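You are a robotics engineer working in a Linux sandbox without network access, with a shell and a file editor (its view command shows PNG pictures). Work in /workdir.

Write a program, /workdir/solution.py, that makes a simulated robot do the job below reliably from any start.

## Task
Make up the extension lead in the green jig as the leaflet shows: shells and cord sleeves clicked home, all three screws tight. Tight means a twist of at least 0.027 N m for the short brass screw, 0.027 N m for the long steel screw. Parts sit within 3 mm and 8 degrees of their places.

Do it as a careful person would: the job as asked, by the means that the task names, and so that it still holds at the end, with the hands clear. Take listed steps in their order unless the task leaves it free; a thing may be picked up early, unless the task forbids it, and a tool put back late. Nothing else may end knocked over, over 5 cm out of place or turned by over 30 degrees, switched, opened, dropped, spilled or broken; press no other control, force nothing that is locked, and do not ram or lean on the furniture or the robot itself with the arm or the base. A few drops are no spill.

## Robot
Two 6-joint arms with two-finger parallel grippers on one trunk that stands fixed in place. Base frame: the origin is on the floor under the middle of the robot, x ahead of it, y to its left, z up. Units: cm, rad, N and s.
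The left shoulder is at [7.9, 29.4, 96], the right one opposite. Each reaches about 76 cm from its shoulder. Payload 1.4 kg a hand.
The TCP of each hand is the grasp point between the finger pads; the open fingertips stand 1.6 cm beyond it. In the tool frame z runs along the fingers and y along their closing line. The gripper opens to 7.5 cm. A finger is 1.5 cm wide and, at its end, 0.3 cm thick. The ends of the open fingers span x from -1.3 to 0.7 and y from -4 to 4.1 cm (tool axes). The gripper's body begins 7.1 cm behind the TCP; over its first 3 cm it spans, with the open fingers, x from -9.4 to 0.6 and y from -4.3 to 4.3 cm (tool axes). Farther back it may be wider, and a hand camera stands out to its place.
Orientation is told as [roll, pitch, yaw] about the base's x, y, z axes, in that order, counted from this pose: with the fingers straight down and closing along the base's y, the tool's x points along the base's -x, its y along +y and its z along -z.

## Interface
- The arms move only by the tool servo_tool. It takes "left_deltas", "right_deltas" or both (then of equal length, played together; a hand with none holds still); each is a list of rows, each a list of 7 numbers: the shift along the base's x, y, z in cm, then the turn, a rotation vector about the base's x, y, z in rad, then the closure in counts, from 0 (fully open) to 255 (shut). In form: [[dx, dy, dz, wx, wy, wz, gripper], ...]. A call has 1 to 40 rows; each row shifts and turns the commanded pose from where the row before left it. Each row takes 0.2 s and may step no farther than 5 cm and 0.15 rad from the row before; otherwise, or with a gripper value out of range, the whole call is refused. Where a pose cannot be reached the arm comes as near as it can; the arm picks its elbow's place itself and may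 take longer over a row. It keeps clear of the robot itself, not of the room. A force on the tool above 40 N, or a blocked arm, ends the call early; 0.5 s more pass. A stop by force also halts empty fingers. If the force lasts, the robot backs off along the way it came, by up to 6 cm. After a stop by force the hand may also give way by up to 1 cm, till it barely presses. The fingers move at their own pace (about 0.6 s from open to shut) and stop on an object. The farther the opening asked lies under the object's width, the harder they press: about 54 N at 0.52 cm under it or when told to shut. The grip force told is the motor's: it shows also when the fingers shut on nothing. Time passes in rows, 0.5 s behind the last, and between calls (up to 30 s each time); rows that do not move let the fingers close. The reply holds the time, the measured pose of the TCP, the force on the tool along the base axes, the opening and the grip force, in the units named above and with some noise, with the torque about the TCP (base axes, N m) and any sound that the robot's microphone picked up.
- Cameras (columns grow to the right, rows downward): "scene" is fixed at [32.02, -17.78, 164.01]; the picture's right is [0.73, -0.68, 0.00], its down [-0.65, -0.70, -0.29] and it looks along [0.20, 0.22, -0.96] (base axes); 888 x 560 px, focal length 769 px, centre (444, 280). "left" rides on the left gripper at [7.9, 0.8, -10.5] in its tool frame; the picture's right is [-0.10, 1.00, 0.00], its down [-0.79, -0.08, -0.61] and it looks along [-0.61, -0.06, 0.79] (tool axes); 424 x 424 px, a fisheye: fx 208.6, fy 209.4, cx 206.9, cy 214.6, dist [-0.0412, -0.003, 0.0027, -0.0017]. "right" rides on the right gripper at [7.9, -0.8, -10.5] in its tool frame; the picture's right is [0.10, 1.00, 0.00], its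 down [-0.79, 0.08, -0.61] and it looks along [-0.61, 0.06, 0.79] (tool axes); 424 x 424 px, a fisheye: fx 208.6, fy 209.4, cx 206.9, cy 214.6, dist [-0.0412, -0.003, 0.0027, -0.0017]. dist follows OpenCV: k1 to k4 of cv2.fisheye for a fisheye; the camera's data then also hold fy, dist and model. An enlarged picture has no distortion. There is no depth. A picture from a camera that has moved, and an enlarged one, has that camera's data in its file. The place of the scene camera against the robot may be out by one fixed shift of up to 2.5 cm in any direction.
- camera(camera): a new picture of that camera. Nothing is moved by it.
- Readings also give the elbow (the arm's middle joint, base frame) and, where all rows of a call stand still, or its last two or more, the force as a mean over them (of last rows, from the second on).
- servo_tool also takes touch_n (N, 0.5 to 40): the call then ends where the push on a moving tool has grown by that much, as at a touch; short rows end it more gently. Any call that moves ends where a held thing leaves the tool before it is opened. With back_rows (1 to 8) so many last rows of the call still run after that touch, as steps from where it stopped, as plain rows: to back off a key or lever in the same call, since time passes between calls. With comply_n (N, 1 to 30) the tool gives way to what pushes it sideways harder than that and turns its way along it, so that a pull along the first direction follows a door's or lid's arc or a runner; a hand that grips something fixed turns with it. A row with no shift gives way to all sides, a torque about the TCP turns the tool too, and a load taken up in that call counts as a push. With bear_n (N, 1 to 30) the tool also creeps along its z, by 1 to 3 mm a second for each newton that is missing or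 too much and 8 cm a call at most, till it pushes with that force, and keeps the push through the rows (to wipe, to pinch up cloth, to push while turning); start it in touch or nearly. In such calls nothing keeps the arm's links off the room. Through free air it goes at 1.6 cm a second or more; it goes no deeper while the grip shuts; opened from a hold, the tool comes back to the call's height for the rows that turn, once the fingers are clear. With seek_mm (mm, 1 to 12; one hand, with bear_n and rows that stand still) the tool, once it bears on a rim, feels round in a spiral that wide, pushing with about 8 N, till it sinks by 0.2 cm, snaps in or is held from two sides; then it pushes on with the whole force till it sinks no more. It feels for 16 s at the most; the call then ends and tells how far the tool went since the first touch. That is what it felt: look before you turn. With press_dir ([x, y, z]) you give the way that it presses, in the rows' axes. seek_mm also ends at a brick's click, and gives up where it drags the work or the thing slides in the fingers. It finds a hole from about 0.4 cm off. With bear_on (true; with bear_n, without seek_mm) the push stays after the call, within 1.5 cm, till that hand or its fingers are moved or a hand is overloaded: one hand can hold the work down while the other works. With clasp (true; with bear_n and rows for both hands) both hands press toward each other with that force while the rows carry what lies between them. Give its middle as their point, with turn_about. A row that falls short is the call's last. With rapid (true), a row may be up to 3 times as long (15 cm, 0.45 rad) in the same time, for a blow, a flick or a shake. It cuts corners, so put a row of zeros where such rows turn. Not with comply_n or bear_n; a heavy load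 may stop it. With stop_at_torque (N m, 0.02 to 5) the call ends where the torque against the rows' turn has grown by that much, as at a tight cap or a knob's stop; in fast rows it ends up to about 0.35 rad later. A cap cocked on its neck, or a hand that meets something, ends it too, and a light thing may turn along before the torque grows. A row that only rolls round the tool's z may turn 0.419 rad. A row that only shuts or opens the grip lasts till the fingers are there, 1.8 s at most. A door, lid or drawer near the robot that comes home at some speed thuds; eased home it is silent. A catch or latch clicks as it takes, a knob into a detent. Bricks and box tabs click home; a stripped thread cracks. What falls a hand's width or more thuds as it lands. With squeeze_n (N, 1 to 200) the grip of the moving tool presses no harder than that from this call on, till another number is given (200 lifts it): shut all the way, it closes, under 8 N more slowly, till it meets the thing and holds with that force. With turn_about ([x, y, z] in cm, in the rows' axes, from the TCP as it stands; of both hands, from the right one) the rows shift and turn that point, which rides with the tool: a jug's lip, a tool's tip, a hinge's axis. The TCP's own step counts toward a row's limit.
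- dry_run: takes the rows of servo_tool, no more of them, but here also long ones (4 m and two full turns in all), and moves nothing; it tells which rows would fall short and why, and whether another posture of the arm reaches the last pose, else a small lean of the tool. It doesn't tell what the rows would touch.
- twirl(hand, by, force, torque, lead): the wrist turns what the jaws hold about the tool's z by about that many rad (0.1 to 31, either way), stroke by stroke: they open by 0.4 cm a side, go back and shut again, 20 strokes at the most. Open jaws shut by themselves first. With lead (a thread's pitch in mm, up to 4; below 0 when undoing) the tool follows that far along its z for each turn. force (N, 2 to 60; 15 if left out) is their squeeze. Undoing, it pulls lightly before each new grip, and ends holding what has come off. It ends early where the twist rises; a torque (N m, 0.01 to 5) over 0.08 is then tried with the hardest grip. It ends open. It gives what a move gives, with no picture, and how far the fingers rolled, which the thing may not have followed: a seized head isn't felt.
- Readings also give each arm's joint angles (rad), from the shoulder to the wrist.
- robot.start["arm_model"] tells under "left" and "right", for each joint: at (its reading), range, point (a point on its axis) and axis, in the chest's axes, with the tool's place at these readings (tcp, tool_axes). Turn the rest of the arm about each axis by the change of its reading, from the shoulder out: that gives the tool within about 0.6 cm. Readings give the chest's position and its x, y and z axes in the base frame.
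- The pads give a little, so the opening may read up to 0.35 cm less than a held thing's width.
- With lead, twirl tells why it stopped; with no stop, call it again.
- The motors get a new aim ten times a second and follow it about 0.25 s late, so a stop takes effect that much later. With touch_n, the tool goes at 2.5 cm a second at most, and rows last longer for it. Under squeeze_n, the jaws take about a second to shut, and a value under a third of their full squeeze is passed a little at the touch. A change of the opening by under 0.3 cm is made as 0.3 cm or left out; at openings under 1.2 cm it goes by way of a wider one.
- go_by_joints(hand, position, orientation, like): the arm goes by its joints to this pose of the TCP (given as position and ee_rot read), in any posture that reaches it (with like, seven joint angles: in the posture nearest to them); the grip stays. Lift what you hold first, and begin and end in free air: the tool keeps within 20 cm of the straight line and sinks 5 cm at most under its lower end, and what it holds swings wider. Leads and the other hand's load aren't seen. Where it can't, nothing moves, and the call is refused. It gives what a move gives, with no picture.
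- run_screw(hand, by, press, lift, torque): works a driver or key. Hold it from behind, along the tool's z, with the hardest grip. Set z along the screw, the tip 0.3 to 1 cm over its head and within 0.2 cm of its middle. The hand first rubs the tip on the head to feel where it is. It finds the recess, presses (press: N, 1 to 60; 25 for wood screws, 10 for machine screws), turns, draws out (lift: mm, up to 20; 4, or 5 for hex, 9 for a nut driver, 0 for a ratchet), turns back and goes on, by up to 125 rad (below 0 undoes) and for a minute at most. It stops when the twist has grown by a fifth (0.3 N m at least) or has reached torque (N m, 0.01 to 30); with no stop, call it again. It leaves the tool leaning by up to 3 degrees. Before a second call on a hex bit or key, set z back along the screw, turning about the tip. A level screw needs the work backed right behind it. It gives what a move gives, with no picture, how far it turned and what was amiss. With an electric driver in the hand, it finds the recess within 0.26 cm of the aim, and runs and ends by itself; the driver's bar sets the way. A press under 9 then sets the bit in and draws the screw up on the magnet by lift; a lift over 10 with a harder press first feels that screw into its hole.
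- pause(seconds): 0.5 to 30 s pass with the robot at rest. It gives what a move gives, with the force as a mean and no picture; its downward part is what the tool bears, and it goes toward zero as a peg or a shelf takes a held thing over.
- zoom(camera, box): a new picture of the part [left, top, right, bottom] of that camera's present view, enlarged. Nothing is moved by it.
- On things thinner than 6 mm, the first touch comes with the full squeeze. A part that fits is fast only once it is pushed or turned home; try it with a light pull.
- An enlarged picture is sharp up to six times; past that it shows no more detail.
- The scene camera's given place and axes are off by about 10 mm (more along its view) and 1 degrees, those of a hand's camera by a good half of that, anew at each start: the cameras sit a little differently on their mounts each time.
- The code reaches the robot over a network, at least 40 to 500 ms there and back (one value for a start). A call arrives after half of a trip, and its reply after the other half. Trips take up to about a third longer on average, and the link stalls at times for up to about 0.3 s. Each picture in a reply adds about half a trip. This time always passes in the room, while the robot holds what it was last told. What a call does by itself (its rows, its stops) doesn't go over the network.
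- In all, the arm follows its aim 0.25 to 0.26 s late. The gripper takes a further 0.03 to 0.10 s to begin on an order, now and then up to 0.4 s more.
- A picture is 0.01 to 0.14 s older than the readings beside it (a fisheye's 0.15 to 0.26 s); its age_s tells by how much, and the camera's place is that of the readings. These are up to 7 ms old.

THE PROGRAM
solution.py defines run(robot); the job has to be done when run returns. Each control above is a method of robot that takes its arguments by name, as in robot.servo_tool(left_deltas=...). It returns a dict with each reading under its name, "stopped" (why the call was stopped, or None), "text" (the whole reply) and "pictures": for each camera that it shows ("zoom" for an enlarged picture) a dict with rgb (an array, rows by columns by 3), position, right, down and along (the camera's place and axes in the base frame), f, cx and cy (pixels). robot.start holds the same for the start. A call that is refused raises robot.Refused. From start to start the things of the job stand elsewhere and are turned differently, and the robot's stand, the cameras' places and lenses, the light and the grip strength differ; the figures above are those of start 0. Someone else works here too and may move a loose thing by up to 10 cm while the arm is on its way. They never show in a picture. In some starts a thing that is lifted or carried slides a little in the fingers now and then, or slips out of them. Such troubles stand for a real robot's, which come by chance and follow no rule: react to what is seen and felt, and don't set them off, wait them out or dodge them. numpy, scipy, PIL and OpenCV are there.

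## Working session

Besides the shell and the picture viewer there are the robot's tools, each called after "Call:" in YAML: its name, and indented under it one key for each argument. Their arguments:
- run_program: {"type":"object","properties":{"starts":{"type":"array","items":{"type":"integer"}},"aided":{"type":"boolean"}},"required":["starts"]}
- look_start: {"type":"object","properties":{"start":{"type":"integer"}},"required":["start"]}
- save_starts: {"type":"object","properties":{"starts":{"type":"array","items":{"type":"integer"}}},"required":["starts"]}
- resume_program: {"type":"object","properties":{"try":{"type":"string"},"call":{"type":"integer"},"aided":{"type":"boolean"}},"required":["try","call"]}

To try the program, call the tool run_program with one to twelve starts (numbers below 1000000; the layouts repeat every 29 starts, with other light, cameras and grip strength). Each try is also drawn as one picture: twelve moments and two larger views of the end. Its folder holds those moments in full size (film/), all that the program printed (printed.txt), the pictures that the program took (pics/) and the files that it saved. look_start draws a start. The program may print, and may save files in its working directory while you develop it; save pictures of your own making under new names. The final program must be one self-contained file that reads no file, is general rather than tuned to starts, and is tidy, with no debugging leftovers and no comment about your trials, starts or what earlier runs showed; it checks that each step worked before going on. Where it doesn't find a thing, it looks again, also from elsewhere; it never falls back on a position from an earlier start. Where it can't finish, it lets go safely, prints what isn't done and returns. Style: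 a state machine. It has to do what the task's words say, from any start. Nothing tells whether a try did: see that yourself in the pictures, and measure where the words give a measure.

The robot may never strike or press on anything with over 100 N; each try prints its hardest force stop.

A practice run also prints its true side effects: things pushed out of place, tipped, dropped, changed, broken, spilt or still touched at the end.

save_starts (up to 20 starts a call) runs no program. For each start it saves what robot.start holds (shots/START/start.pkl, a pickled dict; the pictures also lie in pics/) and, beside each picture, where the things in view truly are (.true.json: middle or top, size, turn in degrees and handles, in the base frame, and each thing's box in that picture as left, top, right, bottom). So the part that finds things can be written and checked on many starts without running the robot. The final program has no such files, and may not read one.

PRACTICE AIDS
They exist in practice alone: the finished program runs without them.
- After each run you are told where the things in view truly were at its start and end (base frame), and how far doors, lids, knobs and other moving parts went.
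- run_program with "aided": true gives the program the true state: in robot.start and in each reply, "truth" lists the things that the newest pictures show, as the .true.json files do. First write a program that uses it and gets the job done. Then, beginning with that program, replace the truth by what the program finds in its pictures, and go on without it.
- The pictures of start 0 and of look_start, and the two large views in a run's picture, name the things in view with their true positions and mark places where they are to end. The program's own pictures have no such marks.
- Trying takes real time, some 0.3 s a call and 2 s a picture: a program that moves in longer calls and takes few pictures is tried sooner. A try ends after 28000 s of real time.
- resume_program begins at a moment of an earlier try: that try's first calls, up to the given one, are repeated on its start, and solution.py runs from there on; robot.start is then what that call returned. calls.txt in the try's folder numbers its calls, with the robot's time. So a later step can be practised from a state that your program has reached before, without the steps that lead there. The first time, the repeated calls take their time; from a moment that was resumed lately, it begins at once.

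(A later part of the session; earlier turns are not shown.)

```bash
cd /workdir; cat runs/016*/log.txt
```

```text
[6 4s] camera #1 left 0.59 u2=2.1 f:0.48/443 f:0.74/473 f:0.49/548 f:0.58/546 f:0.52/351 f:0.77/364 | [-0.19  0.34  0.16  0.05 -0.09  0.53]
[6 4s] left mount [-0.19  0.34  0.16  0.05 -0.09  0.53] [0.012 0.018 0.009 0.001 0.001 0.001]
[12 11s] camera #2 right 0.60 u2=1.5 f:0.66/414 f:0.70/472 f:0.42/548 f:0.46/539 f:0.65/310 f:0.82/370 | [-0.16  0.03  0.42  0.21 -0.45 -0.17]
[12 11s] right mount [-0.16  0.03  0.42  0.21 -0.45 -0.17] [0.011 0.018 0.008 0.002 0.001 0.001]
[13 11s] board #3 right 0.29 u2=11.8 board:0.18/350 jig:0.44/265 | [-5.11  2.09 -0.78  1.36  7.08  0.72]
[13 11s] board #4 right 0.29 u2=15.8 board:0.20/336 jig:0.40/269 | [-6.36 -0.36 -0.57 -2.51  8.36  0.39]
[13 11s] False [0. 0. 0. 0. 0. 0.]
[14 11s] look #5 left 0.13 u2=3.0 board:0.13/1253 | [-0.79 -0.9  -0.57  2.95 -2.19 -1.26]
[14 11s] [0. 0. 0. 0. 0. 0.] [0. 0. 0. 0. 0. 0.]
[15 11s] look #6 right 0.39 u2=11.5 board:0.39/1317 | [-0.44 -1.75  0.32  4.91 -0.67  6.21]
[15 11s] [0. 0. 0. 0. 0. 0.] [0. 0. 0. 0. 0. 0.]
[6 4s] camera #1 left 0.55 u2=4.5 f:0.68/426 f:0.44/415 f:0.50/552 f:0.42/557 f:0.66/323 f:0.70/308 | [ 0.07 -0.42  1.16 -0.39 -0.4   0.21]
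[6 4s] left mount [ 0.07 -0.42  1.16 -0.39 -0.4   0.21] [0.01  0.016 0.008 0.001 0.001 0.001]
[12 9s] camera #2 right 0.60 u2=1.1 f:0.75/448 f:0.59/436 f:0.46/549 f:0.46/551 f:0.77/334 f:0.72/342 | [ 0.18  0.02  0.54 -0.21 -0.2   0.18]
[12 9s] right mount [ 0.18  0.02  0.54 -0.21 -0.2   0.18] [0.01  0.017 0.008 0.001 0.001 0.001]
[13 9s] board #3 right 0.51 u2=14.4 board:0.47/499 jig:0.56/359 | [-3.62 -0.29  3.6  -0.52  2.6   0.02]
[13 9s] board #4 right 0.62 u2=14.5 board:0.57/501 jig:0.69/352 | [-3.56  0.4   3.69  0.71  2.46  0.46]
[13 9s] True [ 44.39 -17.06  72.7   -0.    -0.   -90.1 ]
[14 9s] look #5 left 0.39 u2=4.7 board:0.39/1315 | [ 1.46 -1.88  1.09  1.14 -0.18 -4.67]
[14 9s] [ 44.39 -17.06  72.7   -0.    -0.   -90.1 ] [0. 0. 0. 0. 0. 0.]
[15 9s] look #6 right 0.68 u2=0.4 board:0.62/1806 jig:0.77/1261 | [-0.64 -0.19  0.23 -0.3   0.77 -0.37]
[15 9s] [ 43.65 -16.92  72.9    0.05  -0.15 -90.32] [-0.066  0.155  0.08   0.235  0.498  0.221]
[6 4s] camera #1 left 0.57 u2=2.1 f:0.56/467 f:0.71/453 f:0.45/540 f:0.56/546 f:0.50/374 f:0.65/347 | [ 0.13  0.5  -0.04  0.22 -0.15 -0.23]
[6 4s] left mount [ 0.13  0.5  -0.04  0.22 -0.15 -0.23] [0.012 0.019 0.009 0.002 0.001 0.001]
[12 10s] camera #2 right 0.64 u2=3.9 f:0.67/457 f:0.71/445 f:0.50/507 f:0.50/509 f:0.78/365 f:0.76/364 | [ 0.23  0.08 -1.17 -0.32 -0.18  0.48]
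[12 10s] right mount [ 0.23  0.08 -1.17 -0.32 -0.18  0.48] [0.014 0.023 0.01  0.002 0.001 0.001]
[13 10s] board #3 right 0.00 u2=0.0  | [0. 0. 0. 0. 0. 0.]
[13 10s] board #4 right 0.00 u2=0.0  | [0. 0. 0. 0. 0. 0.]
[13 10s] False [0. 0. 0. 0. 0. 0.]
[14 10s] look #5 left 0.29 u2=6.2 board:0.37/1317 jig:0.10/562 | [ 0.53 -1.45 -0.39  4.42  1.26  2.66]
[14 10s] [0. 0. 0. 0. 0. 0.] [0. 0. 0. 0. 0. 0.]
[15 10s] look #6 right 0.00 u2=0.0  | [0. 0. 0. 0. 0. 0.]
[15 10s] [0. 0. 0. 0. 0. 0.] [0. 0. 0. 0. 0. 0.]
```

```bash
cd /workdir; ls; ls src runs | head -80; wc -l src/*.py
```

```text
__pycache__
a2.py
a3.py
an.py
cal1.py
cal2.py
cal3.py
cams1.pkl
cams2.pkl
cams3.pkl
dbg.py
dev.py
finger.pkl
finger2.pkl
fit5.pkl
hm.py
last.sh
mont.py
objs.pkl
olddbg.py
oldfit.py
pfit.py
pics
plot.py
pm.py
reg1.py
reg2.py
reg3.py
reg4.py
reg5.py
runs
shots
show.py
solution.py
src
start0
v1.py
v2.py
v3.py
v4.py
v5.py
v6.py
runs:
002_start0
003_start3
004_start0
006_start3
007_start1
008_start1
009_start1
009_start13
009_start18
009_start4
009_start8
010_start4
011_start4
012_start4
013_start15
013_start3
014_start15
015_start15
016_start0
016_start15
016_start3

src:
__pycache__
arm.py
cell.py
fit.py
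hand.py
kin.py
parts.py
  186 src/arm.py
  121 src/cell.py
  382 src/fit.py
   39 src/hand.py
  132 src/kin.py
  145 src/parts.py
 1005 total
```

```bash
cd /workdir; cat src/kin.py src/fit.py
```

```text
import numpy as np
from scipy.spatial.transform import Rotation

# ---------------------------------------------------------------- rigid motions


def rot(v):
    """Rotation matrix of a rotation vector."""
    x, y, z = float(v[0]), float(v[1]), float(v[2])
    a = (x * x + y * y + z * z) ** 0.5
    if a < 1e-12:
        return np.eye(3)
    K = np.array([[0, -z, y], [z, 0, -x], [-y, x, 0]]) / a
    return np.eye(3) + np.sin(a) * K + (1 - np.cos(a)) * K @ K


def rotvec(R):
    return Rotation.from_matrix(R).as_rotvec()


def rx(a):
    return rot((a, 0, 0))


def ry(a):
    return rot((0, a, 0))


def rz(a):
    return rot((0, 0, a))


def pose(R=None, p=(0, 0, 0)):
    T = np.eye(4)
    if R is not None:
        T[:3, :3] = R
    T[:3, 3] = p
    return T


def shift(x, y, z):
    return pose(None, (x, y, z))


def inv(T):
    return pose(T[:3, :3].T, -T[:3, :3].T @ T[:3, 3])


def apply(T, points):
    return np.asarray(points, float) @ T[:3, :3].T + T[:3, 3]


def unit(v):
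    v = np.asarray(v, float)
    return v / np.linalg.norm(v, axis=-1, keepdims=True)


def wrap(a, period=2 * np.pi):
    return (a + period / 2) % period - period / 2


# ---------------------------------------------------------------- arm geometry

DOWN = np.diag([-1.0, 1.0, -1.0])
SIDES = {"left": 1.0, "right": -1.0}
UPPER, FORE, FORE_BEND = 26.4, np.hypot(24.5, 6.0), np.arctan2(6.0, 24.5)
WRIST, HAND, TCP_OFFSET = 7.4, 16.635, 4.4
Q_LOW = np.array([-2.5, -1.5, 0.27, -1.536, -1.536, -2.059])
Q_HIGH = np.array([2.5, 2.05, 3.05, 1.536, 1.536, 2.059])


def chain(side, q):
    """TCP pose, and the points and axes of the six joints."""
    base = np.array([6.0, 30.0 * SIDES[side], 96.0])
    R1 = rz(q[0])
    p2 = base + R1[:, 0] * 2.0
    p3 = p2 + R1 @ ry(q[1])[:, 2] * UPPER
    p4 = p3 + R1 @ ry(q[1] + q[2] - FORE_BEND)[:, 2] * FORE
    R4 = R1 @ ry(q[1] + q[2] + q[3] - np.pi)
    p5 = p4 - R4[:, 2] * WRIST
    R5 = R4 @ rx(q[4])
    R6 = R5 @ rz(q[5])
    tcp = p5 - R6[:, 2] * HAND - R6[:, 0] * TCP_OFFSET
    points = np.array([base, p2, p3, p4, p5, p5])
    axes = np.array([[0, 0, 1.0], R1[:, 1], R1[:, 1], R1[:, 1], R4[:, 0], R5[:, 2]])
    return pose(R6 @ DOWN, tcp), points, axes


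def forward(side, q):
    return chain(side, q)[0]


def jacobian(side, q, at=None):
    """Motion (cm, rad) of the point `at`, riding on the tool, for each joint."""
    T, points, axes = chain(side, q)
    at = T[:3, 3] if at is None else at
    return np.vstack([np.cross(axes, at - points).T, axes.T])


def inverse(side, T):
    """Joint angles for a TCP pose (elbow up), or None if it lies out of reach."""
    R6 = T[:3, :3] @ DOWN
    w = T[:3, 3] + R6[:, 2] * HAND + R6[:, 0] * TCP_OFFSET - (6.0, 30.0 * SIDES[side], 96.0)
    q1 = np.arctan2(w[1], w[0])
    M = rz(-q1) @ R6
    q5 = -np.arcsin(np.clip(M[1, 2], -1, 1))
    pitch = np.arctan2(M[0, 2], M[2, 2])
    q6 = np.arctan2(M[1, 0], M[1, 1])
    r = np.hypot(w[0], w[1]) - 2.0 + WRIST * np.sin(pitch)
    h = w[2] + WRIST * np.cos(pitch)
    c = (r * r + h * h - UPPER ** 2 - FORE ** 2) / (2 * UPPER * FORE)
    if abs(c) > 1:
        return None
    bend = np.arccos(c)
    q2 = np.arctan2(r, h) - np.arctan2(FORE * np.sin(bend), UPPER + FORE * c)
    q3 = bend + FORE_BEND
    return np.array([q1, q2, q3, wrap(pitch + np.pi - q2 - q3), q5, q6])


def slack(q):
    """Distance (rad) of a posture from the nearest joint limit."""
    return -9.0 if q is None else float(min((q - Q_LOW).min(), (Q_HIGH - q).min()))


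def read_joints(side, reply):
    a, s = reply[side + "_joint angles"], -SIDES[side]
    return np.array([s * a[0], a[1], a[3], a[4], -s * (a[5] - np.pi / 2), -s * a[6]])


def read_pose(side, reply):
    roll, pitch, yaw = reply[side + "_ee_rot"]
    return pose(rz(yaw) @ ry(pitch) @ rx(roll) @ DOWN, reply[side + "_position"])
import cv2
import numpy as np
from scipy.spatial import ConvexHull
from kin import *

# ---------------------------------------------------------------- solids


def box(x0, x1, y0, y1, z0, z1):
    return np.array([(x, y, z) for x in (x0, x1) for y in (y0, y1) for z in (z0, z1)], float)


def prism(outline, z0, z1):
    return np.array([(x, y, z) for x, y in outline for z in (z0, z1)], float)


def lathe(profile, x=0.0, y=0.0, sides=20):
    """Corners of a convex body turned about z; the profile lists (z, radius)."""
    a = (np.arange(sides) + 0.5) * 2 * np.pi / sides
    return np.vstack([np.c_[x + r * np.cos(a), y + r * np.sin(a), np.full(sides, z)] for z, r in profile])


def ring(x, y, z, r, sides=20):
    """A closed line on an upward face: the rim of a hole."""
    points = lathe([(z, r)], x, y, sides)
    return np.vstack([points, points[:1]])


def along_line(a, b, step):
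    n = max(1, int(round(np.linalg.norm(b - a) / step)))
    return a + ((np.arange(n) + 0.5) / n)[:, None] * (b - a)


class Solid:
    """A union of convex pieces, with points along the edges that a camera can see."""

    def __init__(self, pieces, step=0.1, lines=(), plain=()):
        planes, self.first, samples, owner = [], [], [], []
        self.step = step
        for index, corners in enumerate(list(pieces) + list(plain)):
            hull = ConvexHull(corners)
            faces = np.unique(np.round(hull.equations, 5) + 0.0, axis=0)
            self.first.append(sum(map(len, planes)))
            planes.append(faces)
            if index < len(pieces):
                samples.append(np.vstack(self._edges(hull, step)))
                owner += [index] * len(samples[-1])
        self.planes = np.vstack(planes)
        self.corners = np.vstack(list(pieces) + list(plain))
        self.low, self.high = self.corners.min(0), self.corners.max(0)
        self.middle, self.radius = (self.low + self.high) / 2, np.linalg.norm(self.high - self.low) / 2
        rows = np.vstack(samples) if samples else np.zeros((0, 13))
        if len(rows):
            p, n1, n2 = rows[:, :3], rows[:, 6:9], rows[:, 9:12]
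            cosine = (n1 * n2).sum(1, keepdims=True)
            joined = np.zeros(len(rows), bool)
            for a, b in ((n1, n2), (n2, n1)):
                d = self.piece_distances(p + 0.012 * unit(b - cosine * a) - 0.004 * a)
                d[np.arange(len(rows)), owner] = 1.0
                joined |= d.min(1) < 0
            rows = rows[~joined]
        up = np.array([0, 0, 1.0])
        for line in lines:
            for a, b in zip(line[:-1], line[1:]):
                points = along_line(a, b, step)
                rest = np.r_[unit(b - a), up, up, np.linalg.norm(b - a) / len(points) / step]
                rows = np.vstack([rows, np.c_[points, np.tile(rest, (len(points), 1))]])
        self.points, self.tangents, self.n1, self.n2 = (rows[:, k:k + 3] for k in (0, 3, 6, 9))
        self.weights = np.minimum(rows[:, 12], 1.0)
        cosine = (self.n1 * self.n2).sum(1)
        self.sharp = (cosine < 0.7) | (cosine > 0.99999)

    @staticmethod
    def _edges(hull, step):
        rows, normals = [], hull.equations[:, :3]
        for i, (face, near) in enumerate(zip(hull.simplices, hull.neighbors)):
            for k, j in enumerate(near):
                if j > i and normals[i] @ normals[j] < 0.9995:
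                    a, b = hull.points[np.delete(face, k)]
                    points = along_line(a, b, step)
                    rest = np.r_[unit(b - a), normals[i], normals[j], np.linalg.norm(b - a) / len(points) / step]
                    rows.append(np.c_[points, np.tile(rest, (len(points), 1))])
        return rows

    def piece_distances(self, points):
        return np.maximum.reduceat(points @ self.planes[:, :3].T + self.planes[:, 3], self.first, axis=1)

    def distance(self, points):
        """A lower bound of each point's distance from the solid; below 0 inside it."""
        return self.piece_distances(points).min(1)

    def hides(self, eye, points, grow=-0.012):
        """Which of the points lie behind the solid, seen from the eye."""
        hidden = np.zeros(len(points), bool)
        ray = points - eye
        with np.errstate(divide="ignore", invalid="ignore"):
            t0, t1 = (self.low - 2 * abs(grow) - eye) / ray, (self.high + 2 * abs(grow) - eye) / ray
        near = np.flatnonzero(np.maximum(np.fmin(t0, t1).max(1), 0) < np.minimum(np.fmax(t0, t1).min(1), 1))
        if len(near):
            start = (self.planes[:, :3] @ eye + self.planes[:, 3] - grow).astype(np.float32)
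            rate = (ray[near] @ self.planes[:, :3].T).astype(np.float32)
            rate[rate == 0] = 1e-9
            t = -start / rate
            enter = np.maximum.reduceat(np.where(rate < 0, t, 0), self.first, axis=1)
            leave = np.minimum.reduceat(np.where(rate > 0, t, 1), self.first, axis=1)
            hidden[near] = (enter < leave).any(1)
        return hidden

    def facing(self, eye):
        """Indices of the edge points that would show from the eye if nothing stood before them."""
        ray = eye - self.points
        f1, f2 = (ray * self.n1).sum(1) > 0, (ray * self.n2).sum(1) > 0
        return np.flatnonzero((f1 != f2) | (self.sharp & f1 & f2))


# ---------------------------------------------------------------- bodies and pictures


def motion(u):
    return pose(rot(u[3:]), u[:3])


def twist(T):
    return np.r_[T[:3, 3], rotvec(T[:3, :3])]


def adjoint(T):
    """Takes a small motion told in the frame T to the same motion told in T's parent."""
    R, (x, y, z) = T[:3, :3], T[:3, 3]
    return np.block([[R, np.array([[0, -z, y], [z, 0, -x], [-y, x, 0]]) @ R], [np.zeros((3, 3)), R]])


class Body:
    """A rigid thing: its pose on a parent (or the board), and the doubt about it in its own axes."""

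    def __init__(self, T, solid=None, parent=None):
        self.T, self.solid, self.parent = T, solid, parent
        self.cov = np.zeros((6, 6))

    @property
    def world(self):
        return self.T if self.parent is None else self.parent.world @ self.T

    def line(self):
        return [self] + ([] if self.parent is None else self.parent.line())

    def doubt(self, spread, frame=None, anew=False):
        """Widen the doubt by these spreads (cm, rad) along the axes of a frame on the board."""
        A = np.diag(spread) if frame is None else adjoint(inv(self.world) @ frame) * spread
        self.cov = A @ A.T + (0 if anew else self.cov)
        return self

    def attach(self, parent):
        self.T = self.world if parent is None else inv(parent.world) @ self.world
        self.parent = parent


class Shot:
    """An undistorted picture, taken by a camera body (x right, y down, z ahead)."""

    def __init__(self, picture, camera):
        self.rgb, self.camera = picture["rgb"], camera
        self.f, self.c = picture["f"], np.array([picture["cx"], picture["cy"]]) - 0.5
        self.size = np.array(self.rgb.shape[1::-1])
        self.image = cv2.GaussianBlur(self.rgb.astype(np.float32), (0, 0), 0.7)

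    def project(self, points):
        p = apply(inv(self.camera.world), points)
        return self.f * p[..., :2] / np.maximum(p[..., 2:], 1e-3) + self.c

    def rays(self, pixels):
        d = (np.asarray(pixels, float) - self.c) / self.f
        return np.concatenate([d, np.ones(d.shape[:-1] + (1,))], -1) @ self.camera.world[:3, :3].T

    def on_level(self, pixels, z):
        d, eye = self.rays(pixels), self.camera.world[:3, 3]
        return eye + d * (z - eye[2]) / d[..., 2:]

    def inside(self, pixels, margin=0):
        return ((pixels >= margin) & (pixels <= self.size - 1 - margin)).all(-1)

    def sample(self, pixels, image=None):
        m = np.asarray(pixels, np.float32)
        image = self.image if image is None else image
        return cv2.remap(image, m[..., 0], m[..., 1], cv2.INTER_LINEAR, borderMode=cv2.BORDER_REPLICATE)

    def shows(self, points, screens, grow=-0.012):
        """Which of the points lie in the picture with none of the screens before them."""
        index = np.flatnonzero(self.inside(self.project(points), 3))
        for screen in screens:
            if len(index):
                back = inv(screen.world)
                index = index[~screen.solid.hides(apply(back, self.camera.world[:3, 3]), apply(back, points[index]), grow)]
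        return np.isin(np.arange(len(points)), index)


def camera_pose(picture):
    u, _, v = np.linalg.svd(np.array([picture[k] for k in ("right", "down", "along")], float).T)
    return pose(u @ v, picture["position"])


# ---------------------------------------------------------------- fitting bodies to pictures

EDGE_CONTRAST = 5.0


class Edges:
    """The edge points of a body that should show in a picture."""

    def __init__(self, shot, body, screens, limit=600):
        self.shot, self.body = shot, body
        solid, T = body.solid, body.world
        index = solid.facing(apply(inv(T), shot.camera.world[:3, 3]))
        index = index[shot.inside(shot.project(apply(T, solid.points[index])), 3)]
        if len(index) > 2 * limit:
            index = index[np.linspace(0, len(index) - 1, 2 * limit).astype(int)]
        others = [s for s in screens if s is not body and s.solid is not None]
        index = index[shot.shows(apply(T, solid.points[index]), [body] + others)]
        self.points = solid.points[index]
        world = apply(T, self.points)
        self.pixels = shot.project(world)
        t = shot.project(world + 0.01 * solid.tangents[index] @ T[:3, :3].T) - self.pixels
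        length = np.linalg.norm(t, axis=1) + 1e-12
        self.normals = np.c_[-t[:, 1], t[:, 0]] / length[:, None]
        self.weights = solid.weights[index] * solid.step * length / 0.01

    def probe(self, reach):
        """Along each normal: the offsets of the picture's edges that cross it, and their strength."""
        s = np.arange(-reach - 2, reach + 3, dtype=float)
        line = self.pixels[:, None] + s[None, :, None] * self.normals[:, None]
        side = np.c_[self.normals[:, 1], -self.normals[:, 0]][:, None]
        a, b, c = (self.shot.sample(line + k * side) for k in (-1.5, 0, 1.5))
        mean = (a + b + c) / 3
        g = np.linalg.norm(mean[:, 2:] - mean[:, :-2], axis=2) / 2
        along = np.linalg.norm(c - a, axis=2)[:, 2:-2] / 3
        left, mid, right = g[:, :-2], g[:, 1:-1], g[:, 2:]
        peak = (mid > left) & (mid >= right) & self.shot.inside(line[:, 2:-2], 1)
        self.offsets = s[2:-2] + np.where(peak, 0.5 * (left - right) / np.minimum(left - 2 * mid + right, -1e-6), 0)
        self.strength = peak * mid ** 2 / (mid ** 2 + EDGE_CONTRAST ** 2 + 4 * along ** 2)

    def misses(self, width):
        """How far each point lies from those edges now, and how hard each of them pulls."""
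        moved = self.shot.project(apply(self.body.world, self.points)) - self.pixels
        miss = self.offsets - (moved * self.normals).sum(1)[:, None]
        return miss, self.strength * np.exp(-0.5 * (miss / width) ** 2)

    def rates(self, frame):
        """Pixels that each point moves along its normal for a small motion of it with the frame."""
        camera, world = self.shot.camera.world, apply(self.body.world, self.points)
        p, n = apply(inv(camera), world), self.normals
        g = np.c_[n, -(n * p[:, :2]).sum(1) / p[:, 2]] * (self.shot.f / p[:, 2:]) @ camera[:3, :3].T
        return np.c_[g @ frame[:3, :3], np.cross(world - frame[:3, 3], g) @ frame[:3, :3]]


class Fit:
    """Moves the free bodies, each within its doubt, till the seen bodies' edges lie on the pictures'.

    A view is a picture, the bodies to be seen in it, and those that may stand before them.
    """

    def __init__(self, views, free):
        self.views, self.free = views, free
        self.seen = list(dict.fromkeys(body for _, seen, _ in views for body in seen))
        self.start = [b.T for b in free]
        self.roots = []
        for body in free:
            values, vectors = np.linalg.eigh(body.cov)
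            self.roots.append(vectors * np.sqrt(np.maximum(values, 0)))
        self.u = np.zeros(6 * len(free))
        self.found, self.length = {}, {}

    def set(self, u):
        self.u = u
        for k, body in enumerate(self.free):
            body.T = self.start[k] @ motion(self.roots[k] @ u[6 * k:6 * k + 6])

    def edges(self, limit=600):
        every = (Edges(shot, body, screens, limit) for shot, seen, screens in self.views for body in seen)
        return [e for e in every if e.weights.sum() > 12]

    def jacobian(self, e):
        J = np.zeros((len(e.points), len(self.u)))
        for k, body in enumerate(self.free):
            sign = (body in e.body.line()) - (body in e.shot.camera.line())
            if sign:
                J[:, 6 * k:6 * k + 6] = sign * e.rates(body.world) @ self.roots[k]
        return J

    def solve(self, widths=(5, 3, 1.8, 1.0), limit=600):
        self.H = np.eye(len(self.u))
        for width in widths:
            edges = self.edges(limit)
            for e in edges:
                e.probe(int(2.5 * width + 2))
            rates = [self.jacobian(e) for e in edges]
            for _ in range(5):
                self.H, b = np.eye(len(self.u)), -self.u
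                for e, J in zip(edges, rates):
                    miss, pull = e.misses(width)
                    w = e.weights / (pull.sum(1) + 0.25) / (8 + e.weights.sum() / 80) / max(0.5 * width, 0.6) ** 2
                    self.H += J.T @ (J * (w * pull.sum(1))[:, None])
                    b = b + J.T @ (w * (pull * miss).sum(1))
                self.set(self.u + 1.3 * np.linalg.solve(self.H, b))
        self.found, self.length = dict.fromkeys(self.seen, 0.0), dict.fromkeys(self.seen, 1e-9)
        for e in edges:
            self.found[e.body] += e.weights @ e.misses(widths[-1])[1].max(1)
            self.length[e.body] += e.weights.sum()
        return self

    def share(self, body=None):
        """The share of a body's (or of all) edges that the pictures show where they should be."""
        bodies = self.seen if body is None else [body]
        return sum(self.found[b] for b in bodies) / sum(self.length[b] for b in bodies)

    def keep(self):
        """Narrow the doubts by what the pictures told."""
        C = np.linalg.inv(self.H)
        for k, body in enumerate(self.free):
            body.cov = self.roots[k] @ C[6 * k:6 * k + 6, 6 * k:6 * k + 6] @ self.roots[k].T
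        return self

    def undo(self):
        self.set(np.zeros(len(self.u)))

    def slides(self, count):
        """Starts for the fit that slide the edges over the first picture onto like edges."""
        edges = [e for e in self.edges(250) if e.shot is self.views[0][0]]
        if not edges:
            return [self.u]
        J = np.vstack([self.jacobian(e) for e in edges])
        pixels, normals, weights = (np.concatenate([getattr(e, k) for e in edges]) for k in ("pixels", "normals", "weights"))
        weights = weights / weights.sum()
        spread = np.sqrt(np.linalg.eigvalsh(J.T @ (J * weights[:, None]))[-1] * 2)
        cell = max(1.5, spread / 8)
        steps = np.arange(-24, 25) * cell
        offsets = np.stack(np.meshgrid(steps, steps), -1)
        maps = oriented_edges(self.views[0][0], cell)
        score = np.zeros(offsets.shape[:2], np.float32)
        bins = np.round(np.arctan2(normals[:, 1], normals[:, 0]) / np.pi * len(maps)).astype(int) % len(maps)
        for k, plane in enumerate(maps):
            if (bins == k).any():
                where = (pixels[bins == k][:, None] + offsets.reshape(1, -1, 2)).astype(np.float32)
                values = cv2.remap(plane, where[..., 0], where[..., 1], cv2.INTER_LINEAR, borderValue=float(plane.mean()))
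                score += (weights[bins == k] @ values).reshape(score.shape)
        peaks = np.argwhere(score >= cv2.dilate(score, np.ones((5, 5), np.uint8)))
        peaks = sorted(map(tuple, peaks), key=lambda p: -score[p])[:count]
        H = np.eye(len(self.u)) + J.T @ (J * weights[:, None]) * 20 / cell ** 2
        self.cell = cell
        return [self.u + np.linalg.solve(H, J.T @ (weights * (normals @ offsets[p])) * 20 / cell ** 2) for p in peaks]

    def search(self, count=4, depths=(0,)):
        """Fit from the likeliest starts, and go on from the best of them.

        The depths are shifts of the first free body along its z, in spreads, from which to slide.
        """
        self.cell = 1.5
        starts, tried, first = [self.u], [], self.u
        for depth in depths:
            u = first.copy()
            u[:6] += depth * self.roots[0][2] / max(np.linalg.norm(self.roots[0][2]), 1e-9)
            self.set(u)
            starts += self.slides(max(2, count // len(depths)))
        widths = [w for w in (12, 8, 5) if w < 2.5 * self.cell] + [3, 2]
        for u in starts:
            self.set(u)
            self.solve(widths, 200)
            tried.append((self.share() - 0.002 * self.u @ self.u, self.u))
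        self.set(max(tried, key=lambda t: t[0])[1])
        return self.solve((2.5, 1.6, 1.0))


def oriented_edges(shot, blur, count=8):
    """For each of some directions: how much edge with that normal lies near each pixel."""
    gx, gy = (cv2.Sobel(shot.image, cv2.CV_32F, *d, ksize=3) / 8 for d in ((1, 0), (0, 1)))
    xx, xy, yy = (cv2.GaussianBlur((a * b).sum(2), (0, 0), 1.0) for a, b in ((gx, gx), (gx, gy), (gy, gy)))
    total = xx + yy + EDGE_CONTRAST ** 2
    maps = []
    for angle in np.arange(count) * 2 * np.pi / count:
        match = np.maximum((xx - yy) * np.cos(angle) + 2 * xy * np.sin(angle), 0) / total
        plane = cv2.GaussianBlur((match ** 2).astype(np.float32), (0, 0), blur)
        maps.append(np.sqrt(plane))
    return maps
```

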